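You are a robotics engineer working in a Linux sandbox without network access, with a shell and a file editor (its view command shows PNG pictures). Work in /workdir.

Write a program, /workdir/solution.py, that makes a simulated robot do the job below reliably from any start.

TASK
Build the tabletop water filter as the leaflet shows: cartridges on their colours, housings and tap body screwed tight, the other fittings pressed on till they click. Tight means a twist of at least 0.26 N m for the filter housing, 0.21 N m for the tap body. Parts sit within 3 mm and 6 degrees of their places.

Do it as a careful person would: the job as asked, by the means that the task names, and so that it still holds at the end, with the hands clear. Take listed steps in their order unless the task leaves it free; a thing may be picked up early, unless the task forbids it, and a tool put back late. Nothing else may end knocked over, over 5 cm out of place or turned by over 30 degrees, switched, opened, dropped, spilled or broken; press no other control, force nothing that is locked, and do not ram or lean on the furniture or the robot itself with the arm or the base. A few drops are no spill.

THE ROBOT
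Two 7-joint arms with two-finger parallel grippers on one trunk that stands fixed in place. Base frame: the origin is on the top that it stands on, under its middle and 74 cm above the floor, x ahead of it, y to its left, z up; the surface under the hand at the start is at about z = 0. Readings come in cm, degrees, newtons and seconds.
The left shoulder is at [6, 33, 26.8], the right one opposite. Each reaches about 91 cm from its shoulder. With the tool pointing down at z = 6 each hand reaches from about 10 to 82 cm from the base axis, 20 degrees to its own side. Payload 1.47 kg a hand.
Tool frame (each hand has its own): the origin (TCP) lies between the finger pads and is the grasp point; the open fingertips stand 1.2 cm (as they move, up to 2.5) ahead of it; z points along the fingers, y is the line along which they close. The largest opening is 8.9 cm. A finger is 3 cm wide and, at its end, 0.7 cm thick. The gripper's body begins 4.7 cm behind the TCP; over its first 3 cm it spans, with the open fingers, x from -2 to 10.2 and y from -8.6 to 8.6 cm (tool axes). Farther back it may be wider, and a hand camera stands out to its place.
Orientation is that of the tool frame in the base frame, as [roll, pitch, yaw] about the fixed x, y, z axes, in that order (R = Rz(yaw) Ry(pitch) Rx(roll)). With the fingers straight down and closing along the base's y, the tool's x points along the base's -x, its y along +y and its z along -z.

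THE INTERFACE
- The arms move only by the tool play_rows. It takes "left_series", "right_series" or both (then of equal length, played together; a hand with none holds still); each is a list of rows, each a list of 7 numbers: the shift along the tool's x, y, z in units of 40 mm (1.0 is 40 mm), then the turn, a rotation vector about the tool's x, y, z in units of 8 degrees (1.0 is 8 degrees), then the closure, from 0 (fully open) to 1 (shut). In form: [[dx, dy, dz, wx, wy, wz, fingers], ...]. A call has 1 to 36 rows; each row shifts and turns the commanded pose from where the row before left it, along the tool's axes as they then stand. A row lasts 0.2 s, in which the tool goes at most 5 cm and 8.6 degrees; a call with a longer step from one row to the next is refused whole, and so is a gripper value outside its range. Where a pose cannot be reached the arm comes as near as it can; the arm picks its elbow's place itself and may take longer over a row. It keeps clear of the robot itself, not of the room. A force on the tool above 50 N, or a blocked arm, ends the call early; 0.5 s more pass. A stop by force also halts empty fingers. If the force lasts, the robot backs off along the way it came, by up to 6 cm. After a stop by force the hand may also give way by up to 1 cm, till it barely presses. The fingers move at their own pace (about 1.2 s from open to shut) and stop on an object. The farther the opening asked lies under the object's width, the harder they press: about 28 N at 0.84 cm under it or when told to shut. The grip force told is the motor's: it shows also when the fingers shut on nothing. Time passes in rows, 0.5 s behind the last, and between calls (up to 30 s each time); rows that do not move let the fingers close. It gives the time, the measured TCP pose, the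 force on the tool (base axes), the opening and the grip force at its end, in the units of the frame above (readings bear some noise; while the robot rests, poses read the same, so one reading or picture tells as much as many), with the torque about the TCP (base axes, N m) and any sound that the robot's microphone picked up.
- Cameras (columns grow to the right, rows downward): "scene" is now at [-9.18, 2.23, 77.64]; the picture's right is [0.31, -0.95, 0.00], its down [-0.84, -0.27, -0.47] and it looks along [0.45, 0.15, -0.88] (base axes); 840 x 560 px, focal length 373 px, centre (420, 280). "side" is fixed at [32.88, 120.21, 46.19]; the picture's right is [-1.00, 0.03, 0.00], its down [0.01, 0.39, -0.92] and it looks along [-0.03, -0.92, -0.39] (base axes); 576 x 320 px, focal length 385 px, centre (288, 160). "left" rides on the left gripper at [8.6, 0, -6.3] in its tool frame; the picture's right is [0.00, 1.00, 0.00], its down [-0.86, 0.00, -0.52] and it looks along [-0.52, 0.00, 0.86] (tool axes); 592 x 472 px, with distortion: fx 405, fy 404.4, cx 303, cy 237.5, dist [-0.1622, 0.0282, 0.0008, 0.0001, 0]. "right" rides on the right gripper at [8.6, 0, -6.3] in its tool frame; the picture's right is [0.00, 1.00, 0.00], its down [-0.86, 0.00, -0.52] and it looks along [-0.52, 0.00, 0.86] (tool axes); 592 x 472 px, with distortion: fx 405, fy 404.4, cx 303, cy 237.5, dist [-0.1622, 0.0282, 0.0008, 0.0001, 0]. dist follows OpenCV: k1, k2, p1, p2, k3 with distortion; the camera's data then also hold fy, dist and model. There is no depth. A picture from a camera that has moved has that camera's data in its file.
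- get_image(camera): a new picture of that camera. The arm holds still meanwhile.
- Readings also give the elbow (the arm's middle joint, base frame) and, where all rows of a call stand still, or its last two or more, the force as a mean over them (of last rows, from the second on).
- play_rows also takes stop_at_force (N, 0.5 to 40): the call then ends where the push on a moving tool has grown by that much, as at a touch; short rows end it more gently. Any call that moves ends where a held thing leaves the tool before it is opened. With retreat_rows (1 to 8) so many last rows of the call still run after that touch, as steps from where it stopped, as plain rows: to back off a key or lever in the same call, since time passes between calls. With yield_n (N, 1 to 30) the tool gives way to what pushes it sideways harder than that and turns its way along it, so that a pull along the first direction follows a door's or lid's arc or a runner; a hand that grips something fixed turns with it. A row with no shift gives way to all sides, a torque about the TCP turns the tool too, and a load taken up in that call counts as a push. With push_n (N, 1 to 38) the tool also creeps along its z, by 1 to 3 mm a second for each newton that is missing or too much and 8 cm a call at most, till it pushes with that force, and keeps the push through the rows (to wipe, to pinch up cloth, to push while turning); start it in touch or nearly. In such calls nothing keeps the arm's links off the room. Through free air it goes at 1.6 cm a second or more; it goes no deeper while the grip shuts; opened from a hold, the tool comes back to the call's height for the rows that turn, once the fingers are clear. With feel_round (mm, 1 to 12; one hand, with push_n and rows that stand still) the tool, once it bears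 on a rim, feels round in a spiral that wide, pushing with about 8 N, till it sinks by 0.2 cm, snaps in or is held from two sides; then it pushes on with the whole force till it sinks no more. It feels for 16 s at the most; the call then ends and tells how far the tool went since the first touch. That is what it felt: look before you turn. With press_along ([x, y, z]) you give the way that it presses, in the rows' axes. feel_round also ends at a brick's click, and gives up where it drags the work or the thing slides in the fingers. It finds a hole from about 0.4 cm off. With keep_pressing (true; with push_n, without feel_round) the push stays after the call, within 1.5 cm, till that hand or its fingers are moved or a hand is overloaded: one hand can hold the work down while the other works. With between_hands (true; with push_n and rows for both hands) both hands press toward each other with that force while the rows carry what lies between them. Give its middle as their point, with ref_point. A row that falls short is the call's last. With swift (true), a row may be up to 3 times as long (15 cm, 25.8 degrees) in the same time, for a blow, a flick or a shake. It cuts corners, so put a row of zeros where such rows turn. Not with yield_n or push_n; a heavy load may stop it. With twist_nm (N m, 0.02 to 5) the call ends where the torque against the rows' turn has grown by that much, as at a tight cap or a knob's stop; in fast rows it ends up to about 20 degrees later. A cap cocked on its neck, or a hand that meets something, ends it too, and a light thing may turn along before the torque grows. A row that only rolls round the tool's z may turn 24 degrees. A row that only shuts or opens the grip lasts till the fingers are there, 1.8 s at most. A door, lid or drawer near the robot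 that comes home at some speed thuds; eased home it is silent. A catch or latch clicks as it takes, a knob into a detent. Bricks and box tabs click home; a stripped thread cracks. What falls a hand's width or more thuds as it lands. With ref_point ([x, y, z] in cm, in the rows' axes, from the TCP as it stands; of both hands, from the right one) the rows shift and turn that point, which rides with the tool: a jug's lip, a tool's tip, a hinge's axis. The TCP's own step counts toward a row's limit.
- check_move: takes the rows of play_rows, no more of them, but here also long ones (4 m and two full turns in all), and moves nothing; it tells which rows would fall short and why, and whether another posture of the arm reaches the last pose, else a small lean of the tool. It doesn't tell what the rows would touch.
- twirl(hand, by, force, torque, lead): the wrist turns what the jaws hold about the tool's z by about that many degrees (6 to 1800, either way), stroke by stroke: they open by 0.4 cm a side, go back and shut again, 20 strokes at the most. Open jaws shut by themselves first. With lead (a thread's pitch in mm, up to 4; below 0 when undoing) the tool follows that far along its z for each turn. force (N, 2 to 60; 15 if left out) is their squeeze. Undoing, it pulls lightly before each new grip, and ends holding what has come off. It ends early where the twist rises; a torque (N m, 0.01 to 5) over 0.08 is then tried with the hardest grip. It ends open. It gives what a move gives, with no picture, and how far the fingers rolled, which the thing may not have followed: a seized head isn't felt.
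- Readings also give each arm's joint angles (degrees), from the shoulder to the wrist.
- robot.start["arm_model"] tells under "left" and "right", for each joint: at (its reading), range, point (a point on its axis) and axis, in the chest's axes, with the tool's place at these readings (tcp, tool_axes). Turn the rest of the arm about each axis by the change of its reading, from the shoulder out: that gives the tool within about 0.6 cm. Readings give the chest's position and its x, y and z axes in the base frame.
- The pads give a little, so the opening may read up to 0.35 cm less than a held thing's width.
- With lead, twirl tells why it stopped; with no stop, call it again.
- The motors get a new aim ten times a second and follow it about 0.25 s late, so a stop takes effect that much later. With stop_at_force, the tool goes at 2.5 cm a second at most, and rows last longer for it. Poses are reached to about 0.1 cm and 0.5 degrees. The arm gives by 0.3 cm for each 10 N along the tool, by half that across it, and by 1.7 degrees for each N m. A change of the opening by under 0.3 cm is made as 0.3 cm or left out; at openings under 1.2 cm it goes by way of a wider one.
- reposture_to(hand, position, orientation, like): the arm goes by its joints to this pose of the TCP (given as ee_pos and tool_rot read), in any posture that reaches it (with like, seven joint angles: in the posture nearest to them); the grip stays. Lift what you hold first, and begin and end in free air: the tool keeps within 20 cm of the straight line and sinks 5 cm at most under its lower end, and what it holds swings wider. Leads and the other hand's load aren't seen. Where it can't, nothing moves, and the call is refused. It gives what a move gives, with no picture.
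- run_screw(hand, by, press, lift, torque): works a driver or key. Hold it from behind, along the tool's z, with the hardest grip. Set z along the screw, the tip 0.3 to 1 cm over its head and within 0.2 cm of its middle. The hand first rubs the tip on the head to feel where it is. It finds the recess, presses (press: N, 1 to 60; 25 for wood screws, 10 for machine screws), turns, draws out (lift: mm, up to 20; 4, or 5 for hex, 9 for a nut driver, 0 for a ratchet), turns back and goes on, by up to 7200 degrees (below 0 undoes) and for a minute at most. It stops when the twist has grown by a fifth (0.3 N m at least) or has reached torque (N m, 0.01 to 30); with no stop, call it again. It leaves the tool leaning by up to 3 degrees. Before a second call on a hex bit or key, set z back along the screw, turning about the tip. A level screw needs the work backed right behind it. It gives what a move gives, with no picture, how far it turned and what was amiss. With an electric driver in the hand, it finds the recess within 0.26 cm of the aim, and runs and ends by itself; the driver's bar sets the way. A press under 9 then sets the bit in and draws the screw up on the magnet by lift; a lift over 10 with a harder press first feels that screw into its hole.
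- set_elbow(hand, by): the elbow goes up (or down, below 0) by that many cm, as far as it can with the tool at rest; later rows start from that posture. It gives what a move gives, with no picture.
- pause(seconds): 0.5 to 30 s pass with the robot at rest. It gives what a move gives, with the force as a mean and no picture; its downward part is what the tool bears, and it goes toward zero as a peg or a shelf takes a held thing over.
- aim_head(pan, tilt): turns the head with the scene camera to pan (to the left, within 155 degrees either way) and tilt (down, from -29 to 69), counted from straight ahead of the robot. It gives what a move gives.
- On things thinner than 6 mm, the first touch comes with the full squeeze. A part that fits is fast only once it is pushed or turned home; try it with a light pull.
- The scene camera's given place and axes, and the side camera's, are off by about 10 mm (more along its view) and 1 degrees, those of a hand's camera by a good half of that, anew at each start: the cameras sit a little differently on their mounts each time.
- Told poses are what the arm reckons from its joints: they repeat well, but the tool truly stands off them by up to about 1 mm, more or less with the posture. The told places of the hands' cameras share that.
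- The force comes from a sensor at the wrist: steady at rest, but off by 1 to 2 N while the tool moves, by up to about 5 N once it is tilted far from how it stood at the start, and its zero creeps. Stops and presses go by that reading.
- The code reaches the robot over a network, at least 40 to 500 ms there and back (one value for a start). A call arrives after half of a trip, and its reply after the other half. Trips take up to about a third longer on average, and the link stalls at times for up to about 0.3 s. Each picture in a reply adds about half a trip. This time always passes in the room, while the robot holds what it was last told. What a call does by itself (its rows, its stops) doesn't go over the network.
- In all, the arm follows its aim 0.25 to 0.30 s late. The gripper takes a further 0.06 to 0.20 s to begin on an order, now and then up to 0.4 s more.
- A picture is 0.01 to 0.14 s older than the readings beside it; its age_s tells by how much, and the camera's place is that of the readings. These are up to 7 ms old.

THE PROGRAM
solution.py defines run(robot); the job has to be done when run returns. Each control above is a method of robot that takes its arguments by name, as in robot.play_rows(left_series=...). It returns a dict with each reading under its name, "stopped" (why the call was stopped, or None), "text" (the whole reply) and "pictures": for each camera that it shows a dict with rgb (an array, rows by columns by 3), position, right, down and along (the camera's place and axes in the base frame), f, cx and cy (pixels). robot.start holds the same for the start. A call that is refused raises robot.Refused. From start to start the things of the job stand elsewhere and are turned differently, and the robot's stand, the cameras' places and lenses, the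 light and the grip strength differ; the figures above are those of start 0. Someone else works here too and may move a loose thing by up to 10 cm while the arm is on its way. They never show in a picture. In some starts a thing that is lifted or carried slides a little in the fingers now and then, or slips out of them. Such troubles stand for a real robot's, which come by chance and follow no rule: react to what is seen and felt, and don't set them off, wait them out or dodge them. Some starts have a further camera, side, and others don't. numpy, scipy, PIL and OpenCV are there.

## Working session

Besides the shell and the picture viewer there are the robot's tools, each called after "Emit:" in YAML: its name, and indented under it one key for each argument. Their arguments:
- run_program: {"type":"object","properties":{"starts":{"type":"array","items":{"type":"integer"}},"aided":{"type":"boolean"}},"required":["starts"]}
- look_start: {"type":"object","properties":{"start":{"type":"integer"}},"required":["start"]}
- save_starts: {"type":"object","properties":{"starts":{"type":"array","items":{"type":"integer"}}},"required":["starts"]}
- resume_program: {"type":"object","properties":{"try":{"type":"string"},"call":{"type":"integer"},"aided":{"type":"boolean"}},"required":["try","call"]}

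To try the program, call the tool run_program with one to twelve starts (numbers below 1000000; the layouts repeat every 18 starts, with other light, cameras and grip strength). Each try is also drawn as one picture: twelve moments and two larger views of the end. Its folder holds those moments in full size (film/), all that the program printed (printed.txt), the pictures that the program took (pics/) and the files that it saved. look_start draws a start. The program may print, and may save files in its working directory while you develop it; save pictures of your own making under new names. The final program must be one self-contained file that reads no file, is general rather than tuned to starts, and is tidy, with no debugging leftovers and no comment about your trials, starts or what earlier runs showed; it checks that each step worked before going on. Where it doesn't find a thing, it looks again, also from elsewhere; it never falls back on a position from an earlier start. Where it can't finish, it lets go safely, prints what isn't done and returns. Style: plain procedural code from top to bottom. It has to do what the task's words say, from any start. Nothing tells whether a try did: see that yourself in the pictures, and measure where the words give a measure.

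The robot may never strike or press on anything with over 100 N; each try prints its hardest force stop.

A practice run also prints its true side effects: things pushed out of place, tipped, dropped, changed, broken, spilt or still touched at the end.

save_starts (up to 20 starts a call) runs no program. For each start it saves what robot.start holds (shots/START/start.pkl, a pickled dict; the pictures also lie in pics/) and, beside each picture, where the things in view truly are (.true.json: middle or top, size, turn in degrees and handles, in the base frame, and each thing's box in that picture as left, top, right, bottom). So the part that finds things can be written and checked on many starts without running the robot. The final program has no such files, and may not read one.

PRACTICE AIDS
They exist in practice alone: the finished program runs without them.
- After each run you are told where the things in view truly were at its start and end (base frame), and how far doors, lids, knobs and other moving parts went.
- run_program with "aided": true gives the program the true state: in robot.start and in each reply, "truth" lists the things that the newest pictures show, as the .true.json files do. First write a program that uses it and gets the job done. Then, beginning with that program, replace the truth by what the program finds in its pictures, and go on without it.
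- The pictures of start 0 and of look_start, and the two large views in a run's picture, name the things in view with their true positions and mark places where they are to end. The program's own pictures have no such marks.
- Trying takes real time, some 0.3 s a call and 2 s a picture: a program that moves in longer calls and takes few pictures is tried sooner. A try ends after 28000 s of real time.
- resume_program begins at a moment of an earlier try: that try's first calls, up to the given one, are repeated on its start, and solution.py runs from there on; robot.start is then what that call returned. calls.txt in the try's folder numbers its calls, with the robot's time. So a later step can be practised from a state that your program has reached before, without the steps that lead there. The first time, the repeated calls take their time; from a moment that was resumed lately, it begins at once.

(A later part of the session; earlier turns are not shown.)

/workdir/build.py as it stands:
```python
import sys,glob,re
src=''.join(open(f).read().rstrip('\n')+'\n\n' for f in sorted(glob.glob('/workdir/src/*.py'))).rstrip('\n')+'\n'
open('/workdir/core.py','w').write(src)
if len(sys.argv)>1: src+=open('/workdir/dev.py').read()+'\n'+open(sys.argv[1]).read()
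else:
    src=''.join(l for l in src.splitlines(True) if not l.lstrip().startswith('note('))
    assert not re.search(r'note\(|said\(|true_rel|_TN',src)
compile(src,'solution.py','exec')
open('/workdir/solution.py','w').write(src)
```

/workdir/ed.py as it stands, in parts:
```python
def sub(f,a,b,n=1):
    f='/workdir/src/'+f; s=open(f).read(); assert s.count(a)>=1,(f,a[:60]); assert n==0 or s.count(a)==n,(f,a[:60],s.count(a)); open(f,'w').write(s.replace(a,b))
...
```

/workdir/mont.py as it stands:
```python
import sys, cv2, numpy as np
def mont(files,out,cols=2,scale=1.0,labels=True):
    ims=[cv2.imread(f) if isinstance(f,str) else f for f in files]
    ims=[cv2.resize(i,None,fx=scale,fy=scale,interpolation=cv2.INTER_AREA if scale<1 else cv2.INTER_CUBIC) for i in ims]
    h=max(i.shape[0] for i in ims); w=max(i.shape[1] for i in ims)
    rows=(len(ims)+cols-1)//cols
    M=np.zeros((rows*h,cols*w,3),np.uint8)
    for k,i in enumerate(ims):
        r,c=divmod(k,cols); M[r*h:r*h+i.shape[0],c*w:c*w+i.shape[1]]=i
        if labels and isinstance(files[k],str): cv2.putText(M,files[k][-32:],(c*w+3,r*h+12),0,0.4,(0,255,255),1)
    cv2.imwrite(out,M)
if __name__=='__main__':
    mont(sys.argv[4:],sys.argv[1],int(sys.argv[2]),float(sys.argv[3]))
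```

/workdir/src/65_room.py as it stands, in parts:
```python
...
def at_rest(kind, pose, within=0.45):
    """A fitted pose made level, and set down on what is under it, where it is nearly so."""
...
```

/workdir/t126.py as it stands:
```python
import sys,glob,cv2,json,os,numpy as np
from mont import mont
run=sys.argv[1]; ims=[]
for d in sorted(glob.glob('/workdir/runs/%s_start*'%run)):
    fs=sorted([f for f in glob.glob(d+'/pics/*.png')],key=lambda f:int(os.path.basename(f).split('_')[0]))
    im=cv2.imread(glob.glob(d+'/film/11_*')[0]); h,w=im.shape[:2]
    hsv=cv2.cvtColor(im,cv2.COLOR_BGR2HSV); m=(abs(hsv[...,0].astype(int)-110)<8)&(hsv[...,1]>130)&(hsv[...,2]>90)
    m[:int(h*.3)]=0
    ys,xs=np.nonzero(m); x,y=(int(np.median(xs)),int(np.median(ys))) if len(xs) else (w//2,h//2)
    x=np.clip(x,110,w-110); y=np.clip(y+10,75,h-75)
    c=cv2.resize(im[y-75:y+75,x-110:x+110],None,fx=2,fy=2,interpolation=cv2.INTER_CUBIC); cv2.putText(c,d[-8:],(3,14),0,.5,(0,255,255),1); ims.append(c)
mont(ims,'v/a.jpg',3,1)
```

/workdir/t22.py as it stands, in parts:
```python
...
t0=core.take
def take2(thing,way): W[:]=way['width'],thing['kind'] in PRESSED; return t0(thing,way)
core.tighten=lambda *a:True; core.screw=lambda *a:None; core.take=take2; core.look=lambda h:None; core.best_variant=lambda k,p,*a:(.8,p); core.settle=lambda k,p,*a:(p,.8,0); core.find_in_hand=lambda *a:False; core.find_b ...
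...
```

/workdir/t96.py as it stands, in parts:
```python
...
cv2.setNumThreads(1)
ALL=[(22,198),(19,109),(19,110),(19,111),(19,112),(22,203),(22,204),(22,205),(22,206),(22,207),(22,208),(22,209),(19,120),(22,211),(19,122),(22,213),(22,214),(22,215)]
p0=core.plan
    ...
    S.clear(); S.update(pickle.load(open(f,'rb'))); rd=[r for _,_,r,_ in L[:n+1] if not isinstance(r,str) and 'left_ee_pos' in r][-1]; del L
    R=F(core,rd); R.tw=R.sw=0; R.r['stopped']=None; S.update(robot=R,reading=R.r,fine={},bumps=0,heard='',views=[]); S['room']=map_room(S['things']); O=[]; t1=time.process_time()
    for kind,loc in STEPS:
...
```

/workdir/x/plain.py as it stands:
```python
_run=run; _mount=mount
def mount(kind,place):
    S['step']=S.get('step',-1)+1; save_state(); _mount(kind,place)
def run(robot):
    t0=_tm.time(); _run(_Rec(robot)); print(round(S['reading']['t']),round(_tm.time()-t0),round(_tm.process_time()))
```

```bash
cd /workdir && cat src/65_room.py src/10_head.py
```

```text
# ---------------------------------------------------------------- the room

GROUND = np.stack([*np.meshgrid(*(MAP_CORNER[k] + CELL * (np.arange(0, MAP_SHAPE[k], 2) + 1) for k in (0, 1)),
                                indexing="ij"),
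                   np.zeros((MAP_SHAPE[0] // 2, MAP_SHAPE[1] // 2))], axis=-1)  # the table's plane, every half cm
TRAYS = ("ring tray", "peg tray")
FEET = ((0, 0), (6, 33), (6, -33))
TABLE_WIDTH = 120


def ground_share(views, *colours):
    """For each spot of GROUND: the chance that one of the views shows one of these colours there."""
    share = np.zeros(GROUND.shape[:2], np.float32)
    for view in views:
        seen = before(view, np.eye(4))
        pixels = project(view, seen, GROUND)
        shown = pick(open_part(view), pixels) & (carry(seen, GROUND)[..., 2] > 5)
        share = np.maximum(share, shown * pick(sum(share_map(view, colour) for colour in colours), pixels / 2))
    return share


def best_match(values, inside, around, allowed):
    """The spot of GROUND, and its score, where values are high within one pattern and low within the other."""
    score = cv2.filter2D(values, -1, (inside / inside.sum() - around / around.sum()).astype(np.float32))
    score[~allowed] = -1
    return score.max(), GROUND[np.unravel_index(score.argmax(), score.shape)]


def learn_room(views, base):
    """Finds the table, the leaflet and the trays."""
    wood = ground_share(views, "wood", "orange", "yellow")  # in sunlight it passes for the other two
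    grey, plain = ground_share(views, "tray"), ground_share(views, "tray", "grey", "white") > 0.6
    x, y = GROUND[..., 0], GROUND[..., 1]
    bare = cv2.morphologyEx((wood > 0.7).astype(np.uint8), cv2.MORPH_OPEN, np.ones((5, 5), np.uint8)) > 0
    round_base = np.linalg.norm(GROUND - base[:3, 3], axis=2) < 22  # joins the two sides of the table
    _, labels = cv2.connectedComponents((bare | round_base).astype(np.uint8))
    top = bare & (labels == on_ground(labels, base[:3, 3]))
    rows, columns = np.flatnonzero(top.sum(axis=1) > 100), np.flatnonzero(top.sum(axis=0) > 40)
    near, far, left = x[rows[0], 0], x[rows[-1], 0], y[0, columns[-1]]
    right = max(y[0, columns[0]], left - TABLE_WIDTH)  # on this side a wooden shelf stands lower down
    beyond = np.max([near - x, x - far, right - y, y - left], axis=0)
    table = beyond < 0
    counter = (cv2.erode(plain.astype(np.uint8), np.ones((7, 7), np.uint8)) > 0) & (y > left) & (beyond < 20)
    counter &= (x > near) & (x < far)  # the free part of the counter that adjoins the table

    u, v = np.meshgrid(np.arange(-25, 25.1, 0.5), np.arange(-25, 25.1, 0.5), indexing="ij")
    foot = (u > 0) & (u < 16) & (np.abs(v) < 21)
    _, (front, centre, _) = best_match(1 - wood, foot, (u > -2) & (u < 16) & (np.abs(v) < 23) & ~foot, table & (x > 40))
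    leaflet = (x > front - 0.3) & (np.abs(y - centre) < 21.4)
    heights = np.where(leaflet, np.clip(0.6 + 1.45 * (x - front), 0, 29), 0)
    heights[(y > left + 10) & ~counter | (y < right - 10)] = 15
    heights[x > max(far, front + 19) + 2] = 200
    feet = np.min([np.hypot(x - a, y - b) for a, b in FEET], axis=0) < 6.5
    heights[feet] = 1.5
    S["furniture"] = cv2.resize(heights.astype(np.float32), MAP_SHAPE[::-1], interpolation=cv2.INTER_NEAREST)
    S["table"], S["bare"], S["beyond"] = ((beyond < 3) | counter) & ~leaflet & ~feet, top & table, beyond

    for kind, side in zip(TRAYS, (1, -1)):
        finds = []
        for yaw in range(-20, 21, 4):
            (cos, sin, _), allowed = heading(yaw), table & (side * (y - base[1, 3]) > 15)
            size = np.maximum(np.abs(cos * u + sin * v), np.abs(cos * v - sin * u))
            score, spot = best_match(grey - wood, size < 12.6, (size > 12.7) & (size < 14.5), allowed)
            finds.append((score, placed(*spot, yaw - 90)))
        pose = settle(kind, max(finds, key=lambda find: find[0])[1], views, [], (12, 8, 4, 2), 0.01, 0.01)[0]
        S["things"].append({"kind": kind, "pose": pose})


def on_ground(mask, point):
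    row, column = cells(point)
    return mask[row // 2, column // 2]


def stamp(heights, form, pose):
    """Raises the height map to hold a thing."""
    points = carry(pose, form["points"])
    spots = ((points[:, 1::-1] - MAP_CORNER[::-1]) / CELL - 0.5)
    low = np.clip(spots.min(axis=0).astype(int) - 1, 0, None)
    window = heights[low[1]:int(spots[:, 1].max()) + 3, low[0]:int(spots[:, 0].max()) + 3]
    layers = []
    for first, last in form["spans"]:
        z = points[first:last, 2]
        levels = np.linspace(z.min(), z.max(), 2 if upright(pose) else 9)
        layers += [(top, spots[first:last][z >= bottom] - low) for bottom, top in zip(levels, levels[1:])]
    patch = np.zeros(window.shape, np.float32)
    for top, corners in sorted(layers, key=lambda layer: layer[0]):
        cv2.fillConvexPoly(patch, cv2.convexHull(np.round(corners * 16).astype(np.int32)), float(top), shift=4)
    np.maximum(window, patch, out=window)


def height_map(things):
    heights = S["furniture"].copy()
    for thing in things:
        stamp(heights, SHAPES[thing["kind"]], thing["pose"])
    return heights


def map_room(things):
    """The height map of the room with these things in it, as it is and with wider and wider margins."""
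    heights = height_map(things)
    wide = widened(heights, 2)
    return {"exact": heights, "tight": widened(heights, 0.25), "near": widened(heights, 0.5),
            "roomy": widened(heights, 1.0), "wide": wide, "widest": widened(wide, 3)}


def others_than(thing):
    return [other for other in S["things"] if other is not thing]


def supports(kind, point):
    """The heights at which a thing may rest above a point."""
    heights, off_deck = [0.0], np.inf
    for thing in S["things"]:
        x, y, _ = np.abs(carry(inverse(thing["pose"]), point))
        if thing["kind"] in TRAYS and max(x, y) < 12.6:
            heights = [0.5, 1.2] if kind in ("ring", "tap washer") else [0.5]
        if thing["kind"] == "base":
            off_deck = max(x - 16.5, y - 7.5)
    return [DECK] if off_deck < 0 else heights + [DECK] * int(off_deck < 2)


def at_rest(kind, pose, within=0.45):
    """A fitted pose made level, and set down on what is under it, where it is nearly so."""
    centre = middle(SHAPES[kind], pose)
    if abs(pose[2, 2]) > np.cos(np.radians(4)):
        level = turn(UP, bearing(pose[:3, 0])) @ turn((1, 0, 0), 0 if upright(pose) else 180)
    elif abs(pose[2, 2]) < 0.07 and kind in ROUND:
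        level = turn(UP, bearing(pose[:3, 2])) @ turn((0, 1, 0), 90)
    else:
        level = pose
    pose = shift(*(centre - middle(SHAPES[kind], level))) @ level
    sink = min((lowest(kind, pose) - height for height in supports(kind, centre)), key=abs)
    return raised(pose, -sink) if abs(sink) < within else pose
"""Builds the tabletop water filter as its leaflet shows.

Lengths are in cm and angles in degrees. Poses are 4 x 4 matrices in the robot's base frame.
"""
import time
from contextlib import suppress
from functools import lru_cache
from itertools import islice, pairwise, product, takewhile

import cv2
import numpy as np
from scipy.spatial.transform import Rotation

HANDS = ("left", "right")
SIDE = {"left": 1, "right": -1}
OTHER = {"left": "right", "right": "left"}
FULL_OPEN = 8.89
UP = np.array([0.0, 0.0, 1.0])

S = {}  # all that the program knows at the moment


class Trouble(Exception):
    """A step did not work."""


class Moved(Exception):
    """A thing was seen to lie otherwise than was thought."""


class Lost(Exception):
    """A thing is neither in the fingers nor where it was."""


class Halt(Exception):
    """To go on might do harm."""


# ---------------------------------------------------------------- poses

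def turn(axis, degrees):
    """The pose that turns about an axis through the origin."""
    x, y, z = np.asarray(axis, float) / np.linalg.norm(axis)
    k = np.array([[0, -z, y], [z, 0, -x], [-y, x, 0]])
    pose = np.eye(4)
    pose[:3, :3] += np.sin(np.radians(degrees)) * k + (1 - np.cos(np.radians(degrees))) * k @ k
    return pose


def shift(x, y, z):
    pose = np.eye(4)
    pose[:3, 3] = x, y, z
    return pose


def placed(x, y, z, yaw=0.0):
    return shift(x, y, z) @ turn(UP, yaw)


def about(point, degrees):
    """The pose that turns about the upright through a point."""
    return placed(*point, degrees) @ shift(*-point)


def raised(pose, height, slant=UP):
    return shift(*(height * slant)) @ pose


def inverse(pose):
    back = np.eye(4)
    back[:3, :3] = pose[:3, :3].T
    back[:3, 3] = -pose[:3, :3].T @ pose[:3, 3]
    return back


def carry(pose, points):
    return points @ pose[:3, :3].T + pose[:3, 3]


def nudged(pose, change):
    """The pose shifted by change[:3] and turned by the rotation vector change[3:], in its own axes."""
    step = shift(*change[:3])
    step[:3, :3] = cv2.Rodrigues(np.radians(np.asarray(change[3:], float)))[0]
    return pose @ step


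def turn_vector(matrix):
    return np.degrees(cv2.Rodrigues(np.ascontiguousarray(matrix[:3, :3]))[0].ravel())


def wrap(degrees):
    return (degrees + 180) % 360 - 180


def bearing(vector):
    return np.degrees(np.arctan2(vector[1], vector[0]))


def heading(degrees):
    return np.array([np.cos(np.radians(degrees)), np.sin(np.radians(degrees)), 0.0])


def pointing_down(point, yaw, tilt=0.0):
    """A tool pose with the camera's side toward yaw; tilt lifts that side."""
    return placed(*point, yaw) @ turn((0, 1, 0), -tilt) @ np.diag([1.0, -1.0, -1.0, 1.0])
```

```bash
cd /workdir && pkill -f t96.py; cat > e207.py <<'E'
from ed import *
sub('65_room.py','''def at_rest(kind, pose, within=0.45):
    """A fitted pose made level, and set down on what is under it, where it is nearly so."""''','''def at_rest(kind, pose, drop=0.45):
    """A fitted pose made level, and set on what is under it, where it is nearly so; it sinks by drop at the most."""''')
sub('65_room.py','if abs(sink) < within else pose','if -0.45 < sink < drop else pose')
E
python3 e207.py && python3 build.py x/plain.py && cat t22.py | head -50 && sed -i 's/def take2(thing,way)/def take2(thing,way,leeway=0)/' t22.py && (OMP_NUM_THREADS=1 timeout 420 python3 t96.py new 0 1 2 3 4 5 6 7 8 > o_a.txt 2>&1 &) ; cd /workdir; (OMP_NUM_THREADS=1 timeout 420 python3 t96.py new 9 10 11 12 13 14 15 16 17 > o_b.txt 2>&1 &) ; sleep 75; cat o_a.txt o_b.txt | cut -c1-300
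```

```text
# whole job on the kinematic stand-in
from t10 import *
import fake
class F(fake.Fake):
    def play_rows(s,**kw):
        r=super().play_rows(**kw); r['stopped']=None; r['heard']=''; r['text']=''
        for h in HANDS:
            if h+'_series' in kw:
                if kw[h+'_series'][-1][6]>.999: r[h+'_opening']=W[0]
                if 'stop_at_force' in kw: s.t+=.3
                if 'twist_nm' in kw:
                    s.tw+=sum(x[5] for x in kw[h+'_series'])*8
                    if s.tw>1050: s.tw=0; r['stopped']='twist'
                elif len(kw[h+'_series'])==2 and -kw[h+'_series'][0][2]*4<-.4 and 'stop_at_force' not in kw and W[1]: r['heard']='snap'
        return r
    def reposture_to(s,hand,position,orientation,like):
        s.r=dict(s.r); s.calls+=1; s.t+=1+np.abs(np.array(like)-s.r[hand+'_joint angles']).max()/50; s.sw+=1
        s.r[hand+'_ee_pos']=position; s.r[hand+'_tool_rot']=orientation; s.r[hand+'_joint angles']=like; s.r['stopped']=None; s.r['t']=s.t; return s.r
W=[0,0]
import faulthandler; faulthandler.dump_traceback_later(500,exit=True)
t0=core.take
def take2(thing,way): W[:]=way['width'],thing['kind'] in PRESSED; return t0(thing,way)
core.tighten=lambda *a:True; core.screw=lambda *a:None; core.take=take2; core.look=lambda h:None; core.best_variant=lambda k,p,*a:(.8,p); core.settle=lambda k,p,*a:(p,.8,0); core.find_in_hand=lambda *a:False; core.find_base=lambda *a:None; core.tare=lambda h:None; core.felt=lambda h:np.zeros(6); core.in_place=lambda *a:True; core.gives_way=lambda h:S.update(heard="snap") or True; core.said=lambda:''
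core.note=lambda *a,**k: a[0] in('TROUBLE','LOST','MOVED','bear') and print('  ',*a)
for st in map(int,sys.argv[1:]):
    world(st); L=lg.load(8 if st>11 else 6,st); R=F(core,L[0][2]); R.tw=R.sw=0; R.r['stopped']=None; S.update(robot=R,reading=R.r,fine={},bumps=0,heard=''); S['room']=map_room(S['things'])
    for h in HANDS: park(h)
    o=''
    for kind,loc in STEPS:
        t=R.t; mount(kind,loc); o+=' %s%.0f'%(kind[:3],R.t-t)
    print(st,o,'total %.0f calls %d swings %d'%(R.t,R.calls,R.sw))
0  ri:LTypeError("take() mi@mount>move>take2 ri:LTypeError("take() mi@mount>move>take2 ri:LTypeError("take() mi@mount>move>take2 ye:LTypeError("take() mi@mount>move>take2 bl:rTypeError("take() mi@mount>move>take2 gr:LTypeError("take() mi@mount>move>take2 ho:LTypeError("take() mi@mount>move>take2 ho:
1  ri:RTypeError("take() mi@mount>move>take2 ri:RTypeError("take() mi@mount>move>take2 ri:RTypeError("take() mi@mount>move>take2 ye:RTypeError("take() mi@mount>move>take2 bl:RTypeError("take() mi@mount>move>take2 gr:LTypeError("take() mi@mount>move>take2 ho:LTypeError("take() mi@mount>move>take2 ho:
9  ri:LTypeError("take() mi@mount>move>take2 ri:LTypeError("take() mi@mount>move>take2 ri:LTypeError("take() mi@mount>move>take2 ye:LTypeError("take() mi@mount>move>take2 bl:LTypeError("take() mi@mount>move>take2 gr:LTypeError("take() mi@mount>move>take2 ho:LTypeError("take() mi@mount>move>take2 ho:
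10  ri:LTypeError("take() mi@mount>move>take2 ri:LTypeError("take() mi@mount>move>take2 ri:LTypeError("take() mi@mount>move>take2 ye:LTypeError("take() mi@mount>move>take2 bl:LTypeError("take() mi@mount>move>take2 gr:LTypeError("take() mi@mount>move>take2 ho:LTypeError("take() mi@mount>move>take2 ho
```

```bash
cd /workdir && pkill -f t96.py; sed -i 's/return t0(thing,way)/return t0(thing,way,leeway)/' t22.py && (OMP_NUM_THREADS=1 nohup timeout 900 python3 t96.py new 0 1 2 3 4 5 6 7 8 > o_a.txt 2>&1 &) ; cd /workdir; (OMP_NUM_THREADS=1 nohup timeout 900 python3 t96.py new 9 10 11 12 13 14 15 16 17 > o_b.txt 2>&1 &) ; sleep 62; cat o_a.txt o_b.txt | cut -c1-300; python3 build.py && rm -rf src_c18 && cp -r src src_c18 && cp solution.py final_b.py && python3 -m pyflakes solution.py 2>&1 | head; awk 'length>125' solution.py | head
```

```text
0  ri:LKeyError('beyond')@mount>move>fit>insert>bring>travel>free_way>route>swings>overhang ri:KeyError('beyond')@mount>choose>plan2>plan>endings><genexpr>>brings>route>swings>overhang ri:KeyError('beyond')@mount>choose>plan2>plan>endings><genexpr>>brings>route>swings>overhang ye:KeyError('beyond')@
1  ri:RKeyError('beyond')@mount>move>fit>insert>bring>travel>free_way>route>swings>overhang ri:KeyError('beyond')@mount>choose>plan2>plan>endings><genexpr>>brings>route>swings>overhang ri:KeyError('beyond')@mount>choose>plan2>plan>endings><genexpr>>brings>route>swings>overhang ye:KeyError('beyond')@
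2  ri:LKeyError('beyond')@mount>move>fit>insert>bring>travel>free_way>route>swings>overhang ri:KeyError('beyond')@mount>choose>plan2>plan>endings><genexpr>>brings>route>swings>overhang ri:KeyError('beyond')@mount>choose>plan2>plan>endings><genexpr>>brings>route>swings>overhang ye:KeyError('beyond')@
3  ri:RKeyError('beyond')@mount>move>fit>insert>bring>travel>free_way>route>swings>overhang ri:KeyError('beyond')@mount>choose>plan2>plan>endings><genexpr>>brings>route>swings>overhang ri:KeyError('beyond')@mount>choose>plan2>plan>endings><genexpr>>brings>route>swings>overhang ye:KeyError('beyond')@
4  ri:LKeyError('beyond')@mount>move>fit>insert>bring>travel>free_way>route>swings>overhang ri:KeyError('beyond')@mount>choose>plan2>plan>endings><genexpr>>brings>route>swings>overhang ri:KeyError('beyond')@mount>choose>plan2>plan>endings><genexpr>>brings>route>swings>overhang ye:KeyError('beyond')@
5  ri:LKeyError('beyond')@mount>move>fit>insert>bring>travel>free_way>route>swings>overhang ri:KeyError('beyond')@mount>choose>plan2>plan>endings><genexpr>>brings>route>swings>overhang ri:KeyError('beyond')@mount>choose>plan2>plan>endings><genexpr>>brings>route>swings>overhang ye:KeyError('beyond')@
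6  ri:LKeyError('beyond')@mount>move>fit>insert>bring>travel>free_way>route>swings>overhang ri:KeyError('beyond')@mount>choose>plan2>plan>endings><genexpr>>brings>route>swings>overhang ri:KeyError('beyond')@mount>choose>plan2>plan>endings><genexpr>>brings>route>swings>overhang ye:KeyError('beyond')@
7  ri:LKeyError('beyond')@mount>move>fit>insert>bring>travel>free_way>route>swings>overhang ri:KeyError('beyond')@mount>choose>plan2>plan>endings><genexpr>>brings>route>swings>overhang ri:KeyError('beyond')@mount>choose>plan2>plan>endings><genexpr>>brings>route>swings>overhang ye:KeyError('beyond')@
8  ri:LKeyError('beyond')@mount>move>fit>insert>bring>travel>free_way>route>swings>overhang ri:KeyError('beyond')@mount>choose>plan2>plan>endings><genexpr>>brings>route>swings>overhang ri:KeyError('beyond')@mount>choose>plan2>plan>endings><genexpr>>brings>route>swings>overhang ye:KeyError('beyond')@
9  ri:LKeyError('beyond')@mount>move>fit>insert>bring>travel>free_way>route>swings>overhang ri:KeyError('beyond')@mount>choose>plan2>plan>endings><genexpr>>brings>route>swings>overhang ri:KeyError('beyond')@mount>choose>plan2>plan>endings><genexpr>>brings>route>swings>overhang ye:KeyError('beyond')@
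10  ri:LKeyError('beyond')@mount>move>fit>insert>bring>travel>free_way>route>swings>overhang ri:KeyError('beyond')@mount>choose>plan2>plan>endings><genexpr>>brings>route>swings>overhang ri:KeyError('beyond')@mount>choose>plan2>plan>endings><genexpr>>brings>route>swings>overhang ye:KeyError('beyond')
11  ri:LKeyError('beyond')@mount>move>fit>insert>bring>travel>free_way>route>swings>overhang ri:KeyError('beyond')@mount>choose>plan2>plan>endings><genexpr>>brings>route>swings>overhang ri:KeyError('beyond')@mount>choose>plan2>plan>endings><genexpr>>brings>route>swings>overhang ye:KeyError('beyond')
12  ri:LKeyError('beyond')@mount>move>fit>insert>bring>travel>free_way>route>swings>overhang ri:KeyError('beyond')@mount>choose>plan2>plan>endings><genexpr>>brings>route>swings>overhang ri:KeyError('beyond')@mount>choose>plan2>plan>endings><genexpr>>brings>route>swings>overhang ye:KeyError('beyond')
13  ri:LKeyError('beyond')@mount>move>fit>insert>bring>travel>free_way>route>swings>overhang ri:KeyError('beyond')@mount>choose>plan2>plan>endings><genexpr>>brings>route>swings>overhang ri:KeyError('beyond')@mount>choose>plan2>plan>endings><genexpr>>brings>route>swings>overhang ye:KeyError('beyond')
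14  ri:LKeyError('beyond')@mount>move>fit>insert>bring>travel>free_way>route>swings>overhang ri:KeyError('beyond')@mount>choose>plan2>plan>endings><genexpr>>brings>route>swings>overhang ri:KeyError('beyond')@mount>choose>plan2>plan>endings><genexpr>>brings>route>swings>overhang ye:KeyError('beyond')
15  ri:RKeyError('beyond')@mount>move>fit>insert>bring>travel>free_way>route>swings>overhang ri:KeyError('beyond')@mount>choose>plan2>plan>endings><genexpr>>brings>route>swings>overhang ri:KeyError('beyond')@mount>choose>plan2>plan>endings><genexpr>>brings>route>swings>overhang ye:KeyError('beyond')
16  ri:RKeyError('beyond')@mount>move>fit>insert>bring>travel>free_way>route>swings>overhang ri:KeyError('beyond')@mount>choose>plan2>plan>endings><genexpr>>brings>route>swings>overhang ri:KeyError('beyond')@mount>choose>plan2>plan>endings><genexpr>>brings>route>swings>overhang ye:KeyError('beyond')
17  ri:RKeyError('beyond')@mount>move>fit>insert>bring>travel>free_way>route>swings>overhang ri:KeyError('beyond')@mount>choose>plan2>plan>endings><genexpr>>brings>route>swings>overhang ri:KeyError('beyond')@mount>choose>plan2>plan>endings><genexpr>>brings>route>swings>overhang ye:KeyError('beyond')
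python3.13: No module named pyflakes
```

```bash
cd /workdir && pkill -f t96.py; sed -i "s/    R=F(core,rd); /    S.setdefault('beyond',np.where(S['table'],-20.,5.)); S.setdefault('doubts',[]); R=F(core,rd); /" t96.py && sed -i 's/(19,112),(22,203),(22,204),(22,205),(22,206),(22,207),(22,208),(22,209),(19,120),(22,211),(19,122),(22,213),(22,214)/(24,310),(22,203),(24,312),(24,313),(24,314),(24,315),(24,316),(24,317),(24,318),(24,319),(24,320),(24,321),(24,322)/' t96.py && (OMP_NUM_THREADS=1 nohup timeout 1200 python3 t96.py new 4 5 6 7 8 0 1 2 3 > o_a.txt 2>&1 &) ; cd /workdir; (OMP_NUM_THREADS=1 nohup timeout 1200 python3 t96.py new 9 10 11 12 13 14 15 16 17 > o_b.txt 2>&1 &) ; sleep 55; cat o_a.txt o_b.txt | cut -c1-260; cmp solution.py final_b.py
```

```text
4  ri:L ri:L ri:R ye:L bl:L gr:L ho:L ho:L ho:lL ta:R dr:R mi:rR dr:R ta:R fl:L or:llL re:llL ga:R sp:R total 593 cpu 36
9  ri:L ri:L ri:R ye:L bl:L gr:L ho:L ho:L ho:lL ta:L dr:R mi:rrR dr:R ta:rR fl:R or:lL re:llR ga:L sp:R total 643 cpu 42
```

Emit:
run_program:
  starts: [400,401,402,403,404,405]

```text
start 400: the program ran to its end; ended at 680 s after 249 calls; force stops 0; side effects: none; picture: runs/025_start400/film.png
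truly, at the start (base frame, cm): filter base middle [34.0, -8.5, 3.1], turned -90.0 degrees; sealing ring middle [25.8, 33.9, 1.4], turned -90.0 degrees; yellow cartridge middle [30.3, 43.9, 4.6], turned 7.0 degrees; sealing ring middle [25.8, 25.3, 1.4], turned -90.0 degrees; black cartridge middle [63.4, 24.0, 4.6], turned 16.0 degrees; sealing ring middle [25.8, 16.7, 1.4], turned -90.0 degrees; green cartridge middle [34.6, 29.1, 5.1], turned -86.0 degrees; tap washer middle [27.8, -52.7, 1.5], turned -90.0 degrees; drip well middle [36.1, -52.7, 1.4], turned -90.0 degrees; drip grid middle [36.1, -43.4, 1.8], turned -90.0 degrees; filter housing middle [43.0, 33.9, 5.6], turned -90.0 degrees; filter housing middle [42.5, 25.1, 3.3], turned -34.0 degrees; filter housing middle [43.0, 16.7, 5.6], turned -90.0 degrees; red elbow middle [46.9, -15.0, 0.8], turned 72.0 degrees; orange elbow middle [20.6, -20.0, 0.8], turned -44.0 degrees; pressure gauge middle [13.3, -49.7, 1.7], turned 11.0 degrees
truly, at the end (base frame, cm): filter base middle [34.0, -8.5, 3.1], turned -90.0 degrees; sealing ring middle [37.4, 3.5, 3.9], turned -159.0 degrees; yellow cartridge middle [37.4, 3.5, 8.3], turned -58.0 degrees; sealing ring middle [37.4, -13.5, 3.9], turned -135.0 degrees; black cartridge middle [37.5, -5.0, 8.3], turned 106.0 degrees; sealing ring middle [37.5, -5.0, 3.9], turned -122.0 degrees; green cartridge middle [37.5, -13.5, 8.3], turned -136.0 degrees; tap washer middle [27.8, -52.7, 1.5], turned -90.0 degrees; drip well middle [36.1, -52.7, 1.4], turned -90.0 degrees; drip grid middle [36.1, -43.4, 1.8], turned -90.0 degrees; filter housing middle [37.5, 3.5, 9.2], turned -136.0 degrees; filter housing middle [37.5, -5.0, 9.2], turned 128.0 degrees; filter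 housing middle [68.2, 34.8, 2.8], turned 37.0 degrees; red elbow middle [46.9, -15.0, 0.8], turned 72.0 degrees; orange elbow middle [20.6, -20.0, 0.8], turned -44.0 degrees; pressure gauge middle [13.3, -49.7, 1.7], turned 11.0 degrees
Looking for the housing, because it has slipped out of the fingers.
Looking for the housing, because it has slipped out of the fingers.
Looking for the housing, because it has slipped out of the fingers.
Looking for the housing, because it is not where it was.
Stopped, because there is no free way for the left hand. Not done: housing, tap washer, drip well, mineral cartridge, drip grid, tap body, flow knob, orange elbow, red elbow, gauge, spout.

start 401: the program ran to its end; ended at 1895 s after 852 calls; force stops 1, the hardest at 68 N; side effects: none; picture: runs/025_start401/film.png
truly, at the start (base frame, cm): filter base middle [27.2, -5.2, 3.1], turned -88.0 degrees; sealing ring middle [21.0, 38.3, 1.4], turned -91.0 degrees; yellow cartridge middle [58.3, 7.5, 4.6], turned 18.0 degrees; sealing ring middle [20.8, 29.7, 1.4], turned -91.0 degrees; black cartridge middle [54.2, 22.7, 4.6], turned -16.0 degrees; sealing ring middle [20.7, 21.1, 1.4], turned -91.0 degrees; green cartridge middle [28.6, 30.3, 5.1], turned -173.0 degrees; tap washer middle [22.1, -46.2, 1.5], turned -94.0 degrees; drip well middle [30.4, -46.8, 1.4], turned -94.0 degrees; drip grid middle [31.1, -37.5, 1.8], turned -94.0 degrees; filter housing middle [9.6, 47.2, 2.8], turned 133.0 degrees; filter housing middle [38.0, 29.4, 5.6], turned -91.0 degrees; filter housing middle [37.9, 20.8, 5.6], turned -91.0 degrees; red elbow middle [22.6, -58.7, 0.8], turned -128.0 degrees; pressure gauge middle [7.0, -17.0, 1.7], turned -118.0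 degrees; flow knob middle [22.6, -39.6, 1.6], turned -94.0 degrees
truly, at the end (base frame, cm): filter base middle [27.2, -5.2, 3.1], turned -88.0 degrees; sealing ring middle [30.6, -1.6, 3.9], turned 50.0 degrees; yellow cartridge middle [30.2, 6.9, 8.3], turned 4.0 degrees; sealing ring middle [30.8, -10.1, 3.9], turned -95.0 degrees; black cartridge middle [30.6, -1.6, 8.3], turned -65.0 degrees; sealing ring middle [30.3, 6.8, 3.9], turned -133.0 degrees; green cartridge middle [30.8, -10.1, 8.3], turned 138.0 degrees; tap washer middle [23.3, -10.8, 4.0], turned 106.0 degrees; drip well middle [23.7, -17.5, 4.6], turned 92.0 degrees; drip grid middle [23.7, -17.6, 5.4], turned -88.0 degrees; filter housing middle [30.6, -1.6, 9.2], turned 51.0 degrees; filter housing middle [30.8, -10.1, 9.2], turned -147.0 degrees; filter housing middle [30.3, 6.9, 9.2], turned -121.0 degrees; red elbow middle [22.2, 8.7, 5.4], turned -89.0 degrees; orange elbow middle [22.4, 4.2, 5.4], turned -88.0 degrees; pressure gauge middle [23.0, -0.8, 5.4], turned -55.0 degrees
Trying anew, because the left arm has met something.
Looking for the housing, because it is not where it was.
Trying anew, because the drip well does not go onto its seat.
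Looking for the tap body, because it has slipped out of the fingers.
Looking for the red elbow, because it has slipped out of the fingers.
Trying anew, because the fingers did not get the red elbow.
Looking for the red elbow, because it is not where it was.
Trying anew, because the fingers did not get the red elbow.
Looking for the red elbow, because it is not where it was.

start 402: the program ran to its end; ended at 1214 s after 576 calls; force stops 0; side effects: none; picture: runs/025_start402/film.png
truly, at the start (base frame, cm): filter base middle [28.0, -1.3, 3.1], turned -90.0 degrees; sealing ring middle [21.4, 38.6, 1.4], turned -90.0 degrees; yellow cartridge middle [45.7, 9.2, 4.6], turned -113.0 degrees; sealing ring middle [21.4, 30.0, 1.4], turned -90.0 degrees; black cartridge middle [26.4, 48.9, 4.6], turned -154.0 degrees; sealing ring middle [21.4, 21.4, 1.4], turned -90.0 degrees; green cartridge middle [29.9, 27.7, 5.1], turned -134.0 degrees; tap washer middle [23.5, -47.1, 1.5], turned -89.0 degrees; drip well middle [31.8, -46.9, 1.4], turned -89.0 degrees; drip grid middle [31.7, -37.6, 1.8], turned -89.0 degrees; filter housing middle [49.5, 45.6, 2.8], turned 43.0 degrees; filter housing middle [38.6, 30.0, 5.6], turned -90.0 degrees; filter housing middle [38.6, 21.4, 5.6], turned -90.0 degrees; red elbow middle [23.8, -24.0, 1.1], turned 122.0 degrees; orange elbow middle [2.7, -41.5, 0.8], turned 47.0 degrees; pressure gauge middle [13.2, -10.7, 1.7], turned -122.0 degrees
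truly, at the end (base frame, cm): filter base middle [28.0, -1.3, 3.1], turned -90.0 degrees; sealing ring middle [31.5, -6.3, 3.9], turned -127.0 degrees; yellow cartridge middle [31.6, 10.7, 8.3], turned -105.0 degrees; sealing ring middle [31.5, 2.1, 3.9], turned 14.0 degrees; black cartridge middle [31.5, 2.3, 8.3], turned 118.0 degrees; sealing ring middle [31.5, 10.8, 3.9], turned -122.0 degrees; green cartridge middle [31.6, -6.3, 8.3], turned 179.0 degrees; tap washer middle [24.0, -6.8, 4.0], turned 102.0 degrees; drip well middle [24.2, -13.5, 4.6], turned -90.0 degrees; drip grid middle [24.1, -13.5, 5.4], turned -90.0 degrees; filter housing middle [31.5, -6.3, 9.2], turned 60.0 degrees; filter housing middle [31.5, 2.2, 9.2], turned -143.0 degrees; filter housing middle [31.5, 10.7, 9.2], turned -95.0 degrees; red elbow middle [23.5, 12.7, 5.4], turned -90.0 degrees; orange elbow middle [23.5, 8.2, 5.4], turned -90.0 degrees; pressure gauge middle [24.0, 3.2, 5.4], turned 137.0 degrees

start 403: the program ran to its end; ended at 1259 s after 599 calls; force stops 0; side effects: none; picture: runs/025_start403/film.png
truly, at the start (base frame, cm): filter base middle [30.4, 9.6, 3.1], turned -93.0 degrees; sealing ring middle [26.4, 53.6, 1.4], turned -90.0 degrees; yellow cartridge middle [45.6, 52.9, 5.1], turned -93.0 degrees; sealing ring middle [26.4, 45.0, 1.4], turned -90.0 degrees; black cartridge middle [53.5, 29.2, 4.6], turned -144.0 degrees; sealing ring middle [26.4, 36.4, 1.4], turned -90.0 degrees; green cartridge middle [32.9, 48.2, 5.1], turned -13.0 degrees; tap washer middle [26.4, -32.8, 1.5], turned -92.0 degrees; drip well middle [34.7, -33.0, 1.4], turned -92.0 degrees; drip grid middle [34.9, -23.7, 1.8], turned -92.0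 degrees; filter housing middle [40.0, 63.8, 2.8], turned -46.0 degrees; filter housing middle [43.6, 45.0, 5.6], turned -90.0 degrees; filter housing middle [43.6, 36.4, 5.6], turned -90.0 degrees; red elbow middle [11.5, 1.9, 0.8], turned -34.0 degrees; orange elbow middle [24.3, -13.5, 1.4], turned 145.0 degrees; pressure gauge middle [47.0, 4.3, 1.7], turned -151.0 degrees
truly, at the end (base frame, cm): filter base middle [30.4, 9.6, 3.1], turned -92.0 degrees; sealing ring middle [34.4, 21.5, 3.9], turned -148.0 degrees; yellow cartridge middle [34.5, 21.5, 8.3], turned -136.0 degrees; sealing ring middle [34.0, 13.0, 3.9], turned 62.0 degrees; black cartridge middle [34.1, 13.0, 8.3], turned -175.0 degrees; sealing ring middle [33.7, 4.4, 3.9], turned 156.0 degrees; green cartridge middle [33.7, 4.5, 8.3], turned -83.0 degrees; tap washer middle [26.2, 4.4, 4.0], turned -144.0 degrees; drip well middle [26.1, -2.4, 4.6], turned -92.0 degrees; drip grid middle [26.1, -2.4, 5.4], turned -93.0 degrees; filter housing middle [33.7, 4.5, 9.2], turned 66.0 degrees; filter housing middle [34.4, 21.5, 9.2], turned -157.0 degrees; filter housing middle [34.1, 13.0, 9.2], turned -132.0 degrees; red elbow middle [26.5, 23.8, 5.4], turned -92.0 degrees; orange elbow middle [26.3, 19.3, 5.4], turned -93.0 degrees; pressure gauge middle [26.6, 14.3, 5.4], turned -174.0 degrees
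Trying anew, because the ring has slid in the fingers.
Looking for the tap body, because it is not where it was.

start 404: the program ran to its end; ended at 1248 s after 638 calls; force stops 0; side effects: none; picture: runs/025_start404/film.png
truly, at the start (base frame, cm): filter base middle [32.7, -8.6, 3.1], turned -89.0 degrees; sealing ring middle [27.0, 32.7, 1.4], turned -90.0 degrees; yellow cartridge middle [55.1, 8.7, 4.6], turned 131.0 degrees; sealing ring middle [27.0, 24.1, 1.4], turned -90.0 degrees; black cartridge middle [29.0, 42.0, 4.6], turned 63.0 degrees; sealing ring middle [27.0, 15.5, 1.4], turned -90.0 degrees; green cartridge middle [38.0, 22.2, 5.1], turned 88.0 degrees; tap washer middle [26.5, -50.3, 1.5], turned -94.0 degrees; drip well middle [34.8, -50.9, 1.4], turned -94.0 degrees; drip grid middle [35.5, -41.6, 1.8], turned -94.0 degrees; filter housing middle [35.8, 29.0, 3.3], turned -123.0 degrees; filter housing middle [44.2, 24.0, 5.6], turned -90.0 degrees; filter housing middle [44.2, 15.4, 5.6], turned -90.0 degrees; red elbow middle [29.1, -62.0, 0.8], turned -80.0 degrees; orange elbow middle [21.6, -34.8, 0.8], turned -111.0 degrees; pressure gauge middle [16.8, -18.2, 1.7], turned -167.0 degrees
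truly, at the end (base frame, cm): filter base middle [32.7, -8.6, 3.1], turned -89.0 degrees; sealing ring middle [36.3, -13.6, 3.9], turned -69.0 degrees; yellow cartridge middle [36.0, 3.5, 8.3], turned 138.0 degrees; sealing ring middle [36.1, -5.0, 3.9], turned 170.0 degrees; black cartridge middle [36.2, -5.0, 8.3], turned -2.0 degrees; sealing ring middle [36.0, 3.5, 3.9], turned -97.0 degrees; green cartridge middle [36.3, -13.5, 8.3], turned 43.0 degrees; tap washer middle [28.8, -14.2, 4.0], turned 105.0 degrees; drip well middle [29.0, -20.9, 4.6], turned 91.0 degrees; drip grid middle [29.0, -20.9, 5.4], turned -89.0 degrees; filter housing middle [36.3, -13.5, 9.2], turned 139.0 degrees; filter housing middle [36.0, 3.5, 9.2], turned -110.0 degrees; filter housing middle [36.1, -5.0, 9.2], turned -119.0 degrees; red elbow middle [28.0, 5.4, 5.4], turned -89.0 degrees; orange elbow middle [28.0, 0.9, 5.4], turned -89.0 degrees; pressure gauge middle [28.6, -4.1, 5.4], turned -116.0 degrees
Looking for the tap body, because it has slipped out of the fingers.

start 405: the program ran to its end; ended at 1235 s after 622 calls; force stops 0; side effects: none; picture: runs/025_start405/film.png
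truly, at the start (base frame, cm): filter base middle [29.0, 6.5, 3.1], turned -90.0 degrees; sealing ring middle [21.4, 48.6, 1.4], turned -90.0 degrees; yellow cartridge middle [19.9, 60.2, 4.6], turned -104.0 degrees; sealing ring middle [21.4, 40.0, 1.4], turned -90.0 degrees; black cartridge middle [47.3, 18.5, 4.6], turned 150.0 degrees; sealing ring middle [21.4, 31.4, 1.4], turned -90.0 degrees; green cartridge middle [31.6, 37.5, 5.1], turned 27.0 degrees; tap washer middle [21.2, -35.8, 1.5], turned -90.0 degrees; drip well middle [29.5, -35.8, 1.4], turned -90.0 degrees; drip grid middle [29.5, -26.5, 1.8], turned -90.0 degrees; filter housing middle [32.7, 57.4, 2.8], turned -33.0 degrees; filter housing middle [38.6, 40.0, 5.6], turned -90.0 degrees; filter housing middle [38.6, 31.4, 5.6], turned -90.0 degrees; red elbow middle [14.6, -4.3, 0.8], turned -91.0 degrees; orange elbow middle [16.7, -10.5, 0.8], turned 23.0 degrees; pressure gauge middle [19.7, -18.0, 2.2], turned 173.0 degrees
truly, at the end (base frame, cm): filter base middle [29.0, 6.5, 3.1], turned -90.0 degrees; sealing ring middle [32.4, 18.5, 3.9], turned -66.0 degrees; yellow cartridge middle [32.5, 18.6, 8.3], turned 174.0 degrees; sealing ring middle [32.4, 10.0, 3.9], turned 46.0 degrees; black cartridge middle [32.5, 10.0, 8.3], turned 116.0 degrees; sealing ring middle [32.5, 1.5, 3.9], turned -112.0 degrees; green cartridge middle [32.5, 1.5, 8.3], turned -27.0 degrees; tap washer middle [25.0, 1.0, 4.0], turned 64.0 degrees; drip well middle [25.2, -5.7, 4.6], turned 90.0 degrees; drip grid middle [25.3, -5.6, 5.4], turned -90.0 degrees; filter housing middle [32.5, 1.5, 9.2], turned 29.0 degrees; filter housing middle [32.4, 18.5, 9.2], turned -167.0 degrees; filter housing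 middle [32.5, 10.0, 9.2], turned -136.0 degrees; red elbow middle [24.4, 20.5, 5.4], turned -90.0 degrees; orange elbow middle [24.5, 16.0, 5.4], turned -90.0 degrees; pressure gauge middle [25.0, 11.0, 5.4], turned 112.0 degrees
Trying anew, because the fingers met something beside the tap washer.
```

```bash
cd /workdir; cat o_a.txt o_b.txt | cut -c1-200; python3 t126.py 025; tail -62 runs/025_start400/calls.txt | awk '{printf "%s %s %s | ", $1,$2,$4}'; echo; ls runs/025_start400/pics | grep png | awk -F_ '$1>235' | tr '\n' ' '; cat runs/025_start400/printed.txt
```

```text
4  ri:L ri:L ri:R ye:L bl:L gr:L ho:L ho:L ho:lL ta:R dr:R mi:rR dr:R ta:R fl:L or:llL re:llL ga:R sp:R total 593 cpu 36
5  ri:L ri:R ri:R ye:L bl:L gr:L ho:L ho:L ho:lL ta:R dr:R mi:rR dr:R ta:rrR fl:R or:rrR re:rrR ga:L sp:R total 648 cpu 41
6  ri:L ri:R ri:R ye:R bl:L gr:L ho:L ho:L ho:lL ta:R dr:R mi:rR dr:R ta:R fl:L or:rlL re:llL ga:L sp:R total 604 cpu 35
7  ri:L ri:L ri:L ye:L bl:L gr:L ho:L ho:L ho:lL ta:L dr:L mi:rR dr:R[6s] ta:rlL fl:R or:rrR re:rrR ga:R sp:R total 614 cpu 38
8  ri:L ri:L ri:R ye:R bl:L gr:L ho:L ho:L ho:lL ta:R dr:R mi:rR dr:R ta:rrR fl:R or:rlL re:rR ga:L sp:R total 645 cpu 39
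0  ri:L ri:L ri:L ye:L bl:rL gr:L ho:L ho:lL ho:lR ta:R dr:R mi:rR dr:R[5s] ta:rrR fl:R or:rR re:rlL ga:L sp:R total 643 cpu 41
1  ri:R ri:R ri:R ye:R bl:R gr:R ho:L ho:L ho:lL ta:R dr:R mi:rR dr:R ta:R fl:R or:rR re:llL ga:R sp:R total 541 cpu 33
2  ri:L ri:L ri:L ye:L bl:L gr:L ho:L ho:L ho:lL ta:R dr:R mi:lL dr:R ta:R fl:R or:rrR re:rrR ga:R sp:R total 583 cpu 38
3  ri:R ri:R ri:R ye:L bl:L gr:R ho:R ho:R ho:lR ta:R dr:R mi:rR dr:R ta:rL fl:R or:rrL re:rrR ga:L sp:R total 670 cpu 35
9  ri:L ri:L ri:R ye:L bl:L gr:L ho:L ho:L ho:lL ta:L dr:R mi:rrR dr:R ta:rR fl:R or:lL re:llR ga:L sp:R total 643 cpu 42
10  ri:L ri:R ri:R ye:R bl:L gr:L ho:L ho:rR ho:lL ta:R dr:L mi:lL dr:R ta:rlL fl:R or:rrR re:rlL ga:L sp:R total 703 cpu 44
11  ri:L ri:L ri:L ye:L bl:L gr:L ho:L ho:L ho:lL ta:R dr:R mi:lL dr:R ta:llL fl:L or:rR re:rlL ga:R sp:R total 623 cpu 37
12  ri:L ri:L ri:L ye:L bl:L gr:L ho:l2R2 ho:L ho:lL ta:L dr:L mi:L dr:L ta:lL fl:L or:llR re:rrR ga:R sp:R total 562 cpu 35
13  ri:L ri:L ri:L ye:L bl:L gr:L ho:l1R1 ho:L ho:lL ta:L dr:L mi:lL dr:L[6s] ta:L fl:R or:llR re:r2r2R2 ga:R sp:R total 645 cpu 39
14  ri:L ri:R ri:R ye:L bl:L gr:L ho:L ho:L ho:lL ta:R dr:R mi:rR dr:R ta:rR fl:R or:lL re:llR ga:L sp:R total 595 cpu 27
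15  ri:R ri:R ri:R ye:L bl:L gr:L ho:L ho:lL ho:TypeError("'NoneType@mount>choose>seek>find_missing>find_fallen>search>leads>open_part ta:R dr:R mi:lL dr:R ta:rR fl:L or:llL re:llL ga:R sp:R total 612
16  ri:R ri:L ri:R ye:L bl:R gr:L ho:L ho:L ho:lL ta:R dr:R mi:rlL dr:R ta:rrR fl:L or:llL re:rlL ga:L sp:R total 709 cpu 48
17  ri:R ri:R ri:L ye:L bl:L gr:L ho:L ho:lL ho:lL ta:R dr:R mi:rR dr:R ta:rR fl:R or:lL re:rrR ga:L sp:R total 648 cpu 41
188 430.9 play_rows | 189 432.9 play_rows | 190 433.2 get_image | 191 437.0 play_rows | 192 437.3 get_image | 193 471.8 play_rows | 194 472.1 get_image | 195 476.4 play_rows | 196 478.6 play_rows | 197 484.0 play_rows | 198 484.3 get_image | 199 487.4 play_rows | 200 489.2 play_rows | 201 490.4 play_rows | 202 495.3 play_rows | 203 495.7 get_image | 204 499.3 play_rows | 205 501.5 play_rows | 206 505.2 play_rows | 207 505.5 get_image | 208 510.4 play_rows | 209 510.7 get_image | 210 513.6 play_rows | 211 518.0 play_rows | 212 519.9 play_rows | 213 525.3 play_rows | 214 529.0 play_rows | 215 530.7 play_rows | 216 535.8 play_rows | 217 539.6 play_rows | 218 541.2 play_rows | 219 546.6 play_rows | 220 554.2 play_rows | 221 556.1 play_rows | 222 561.4 play_rows | 223 565.0 play_rows | 224 566.2 play_rows | 225 567.6 play_rows | 226 568.9 play_rows | 227 570.1 play_rows | 228 570.4 get_image | 229 602.4 reposture_to | 230 606.2 play_rows | 231 606.5 get_image | 232 608.6 play_rows | 233 610.7 play_rows | 234 612.6 play_rows | 235 615.1 reposture_to | 236 618.3 reposture_to | 237 621.6 reposture_to | 238 624.9 reposture_to | 239 625.2 get_image | 240 658.8 play_rows | 241 661.6 play_rows | 242 663.8 play_rows | 243 665.7 play_rows | 244 667.6 play_rows | 245 669.6 play_rows | 246 671.8 play_rows | 247 673.8 play_rows | 248 676.6 reposture_to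 | 249 679.4 reposture_to | 
236_left.png 241_left.png 246_left.png 248_left.png 269_left.png 273_left.png 281_left.png Looking for the housing, because it has slipped out of the fingers.
Looking for the housing, because it has slipped out of the fingers.
Looking for the housing, because it has slipped out of the fingers.
Looking for the housing, because it is not where it was.
Stopped, because there is no free way for the left hand. Not done: housing, tap washer, drip well, mineral cartridge, drip grid, tap body, flow knob, orange elbow, red elbow, gauge, spout.
```

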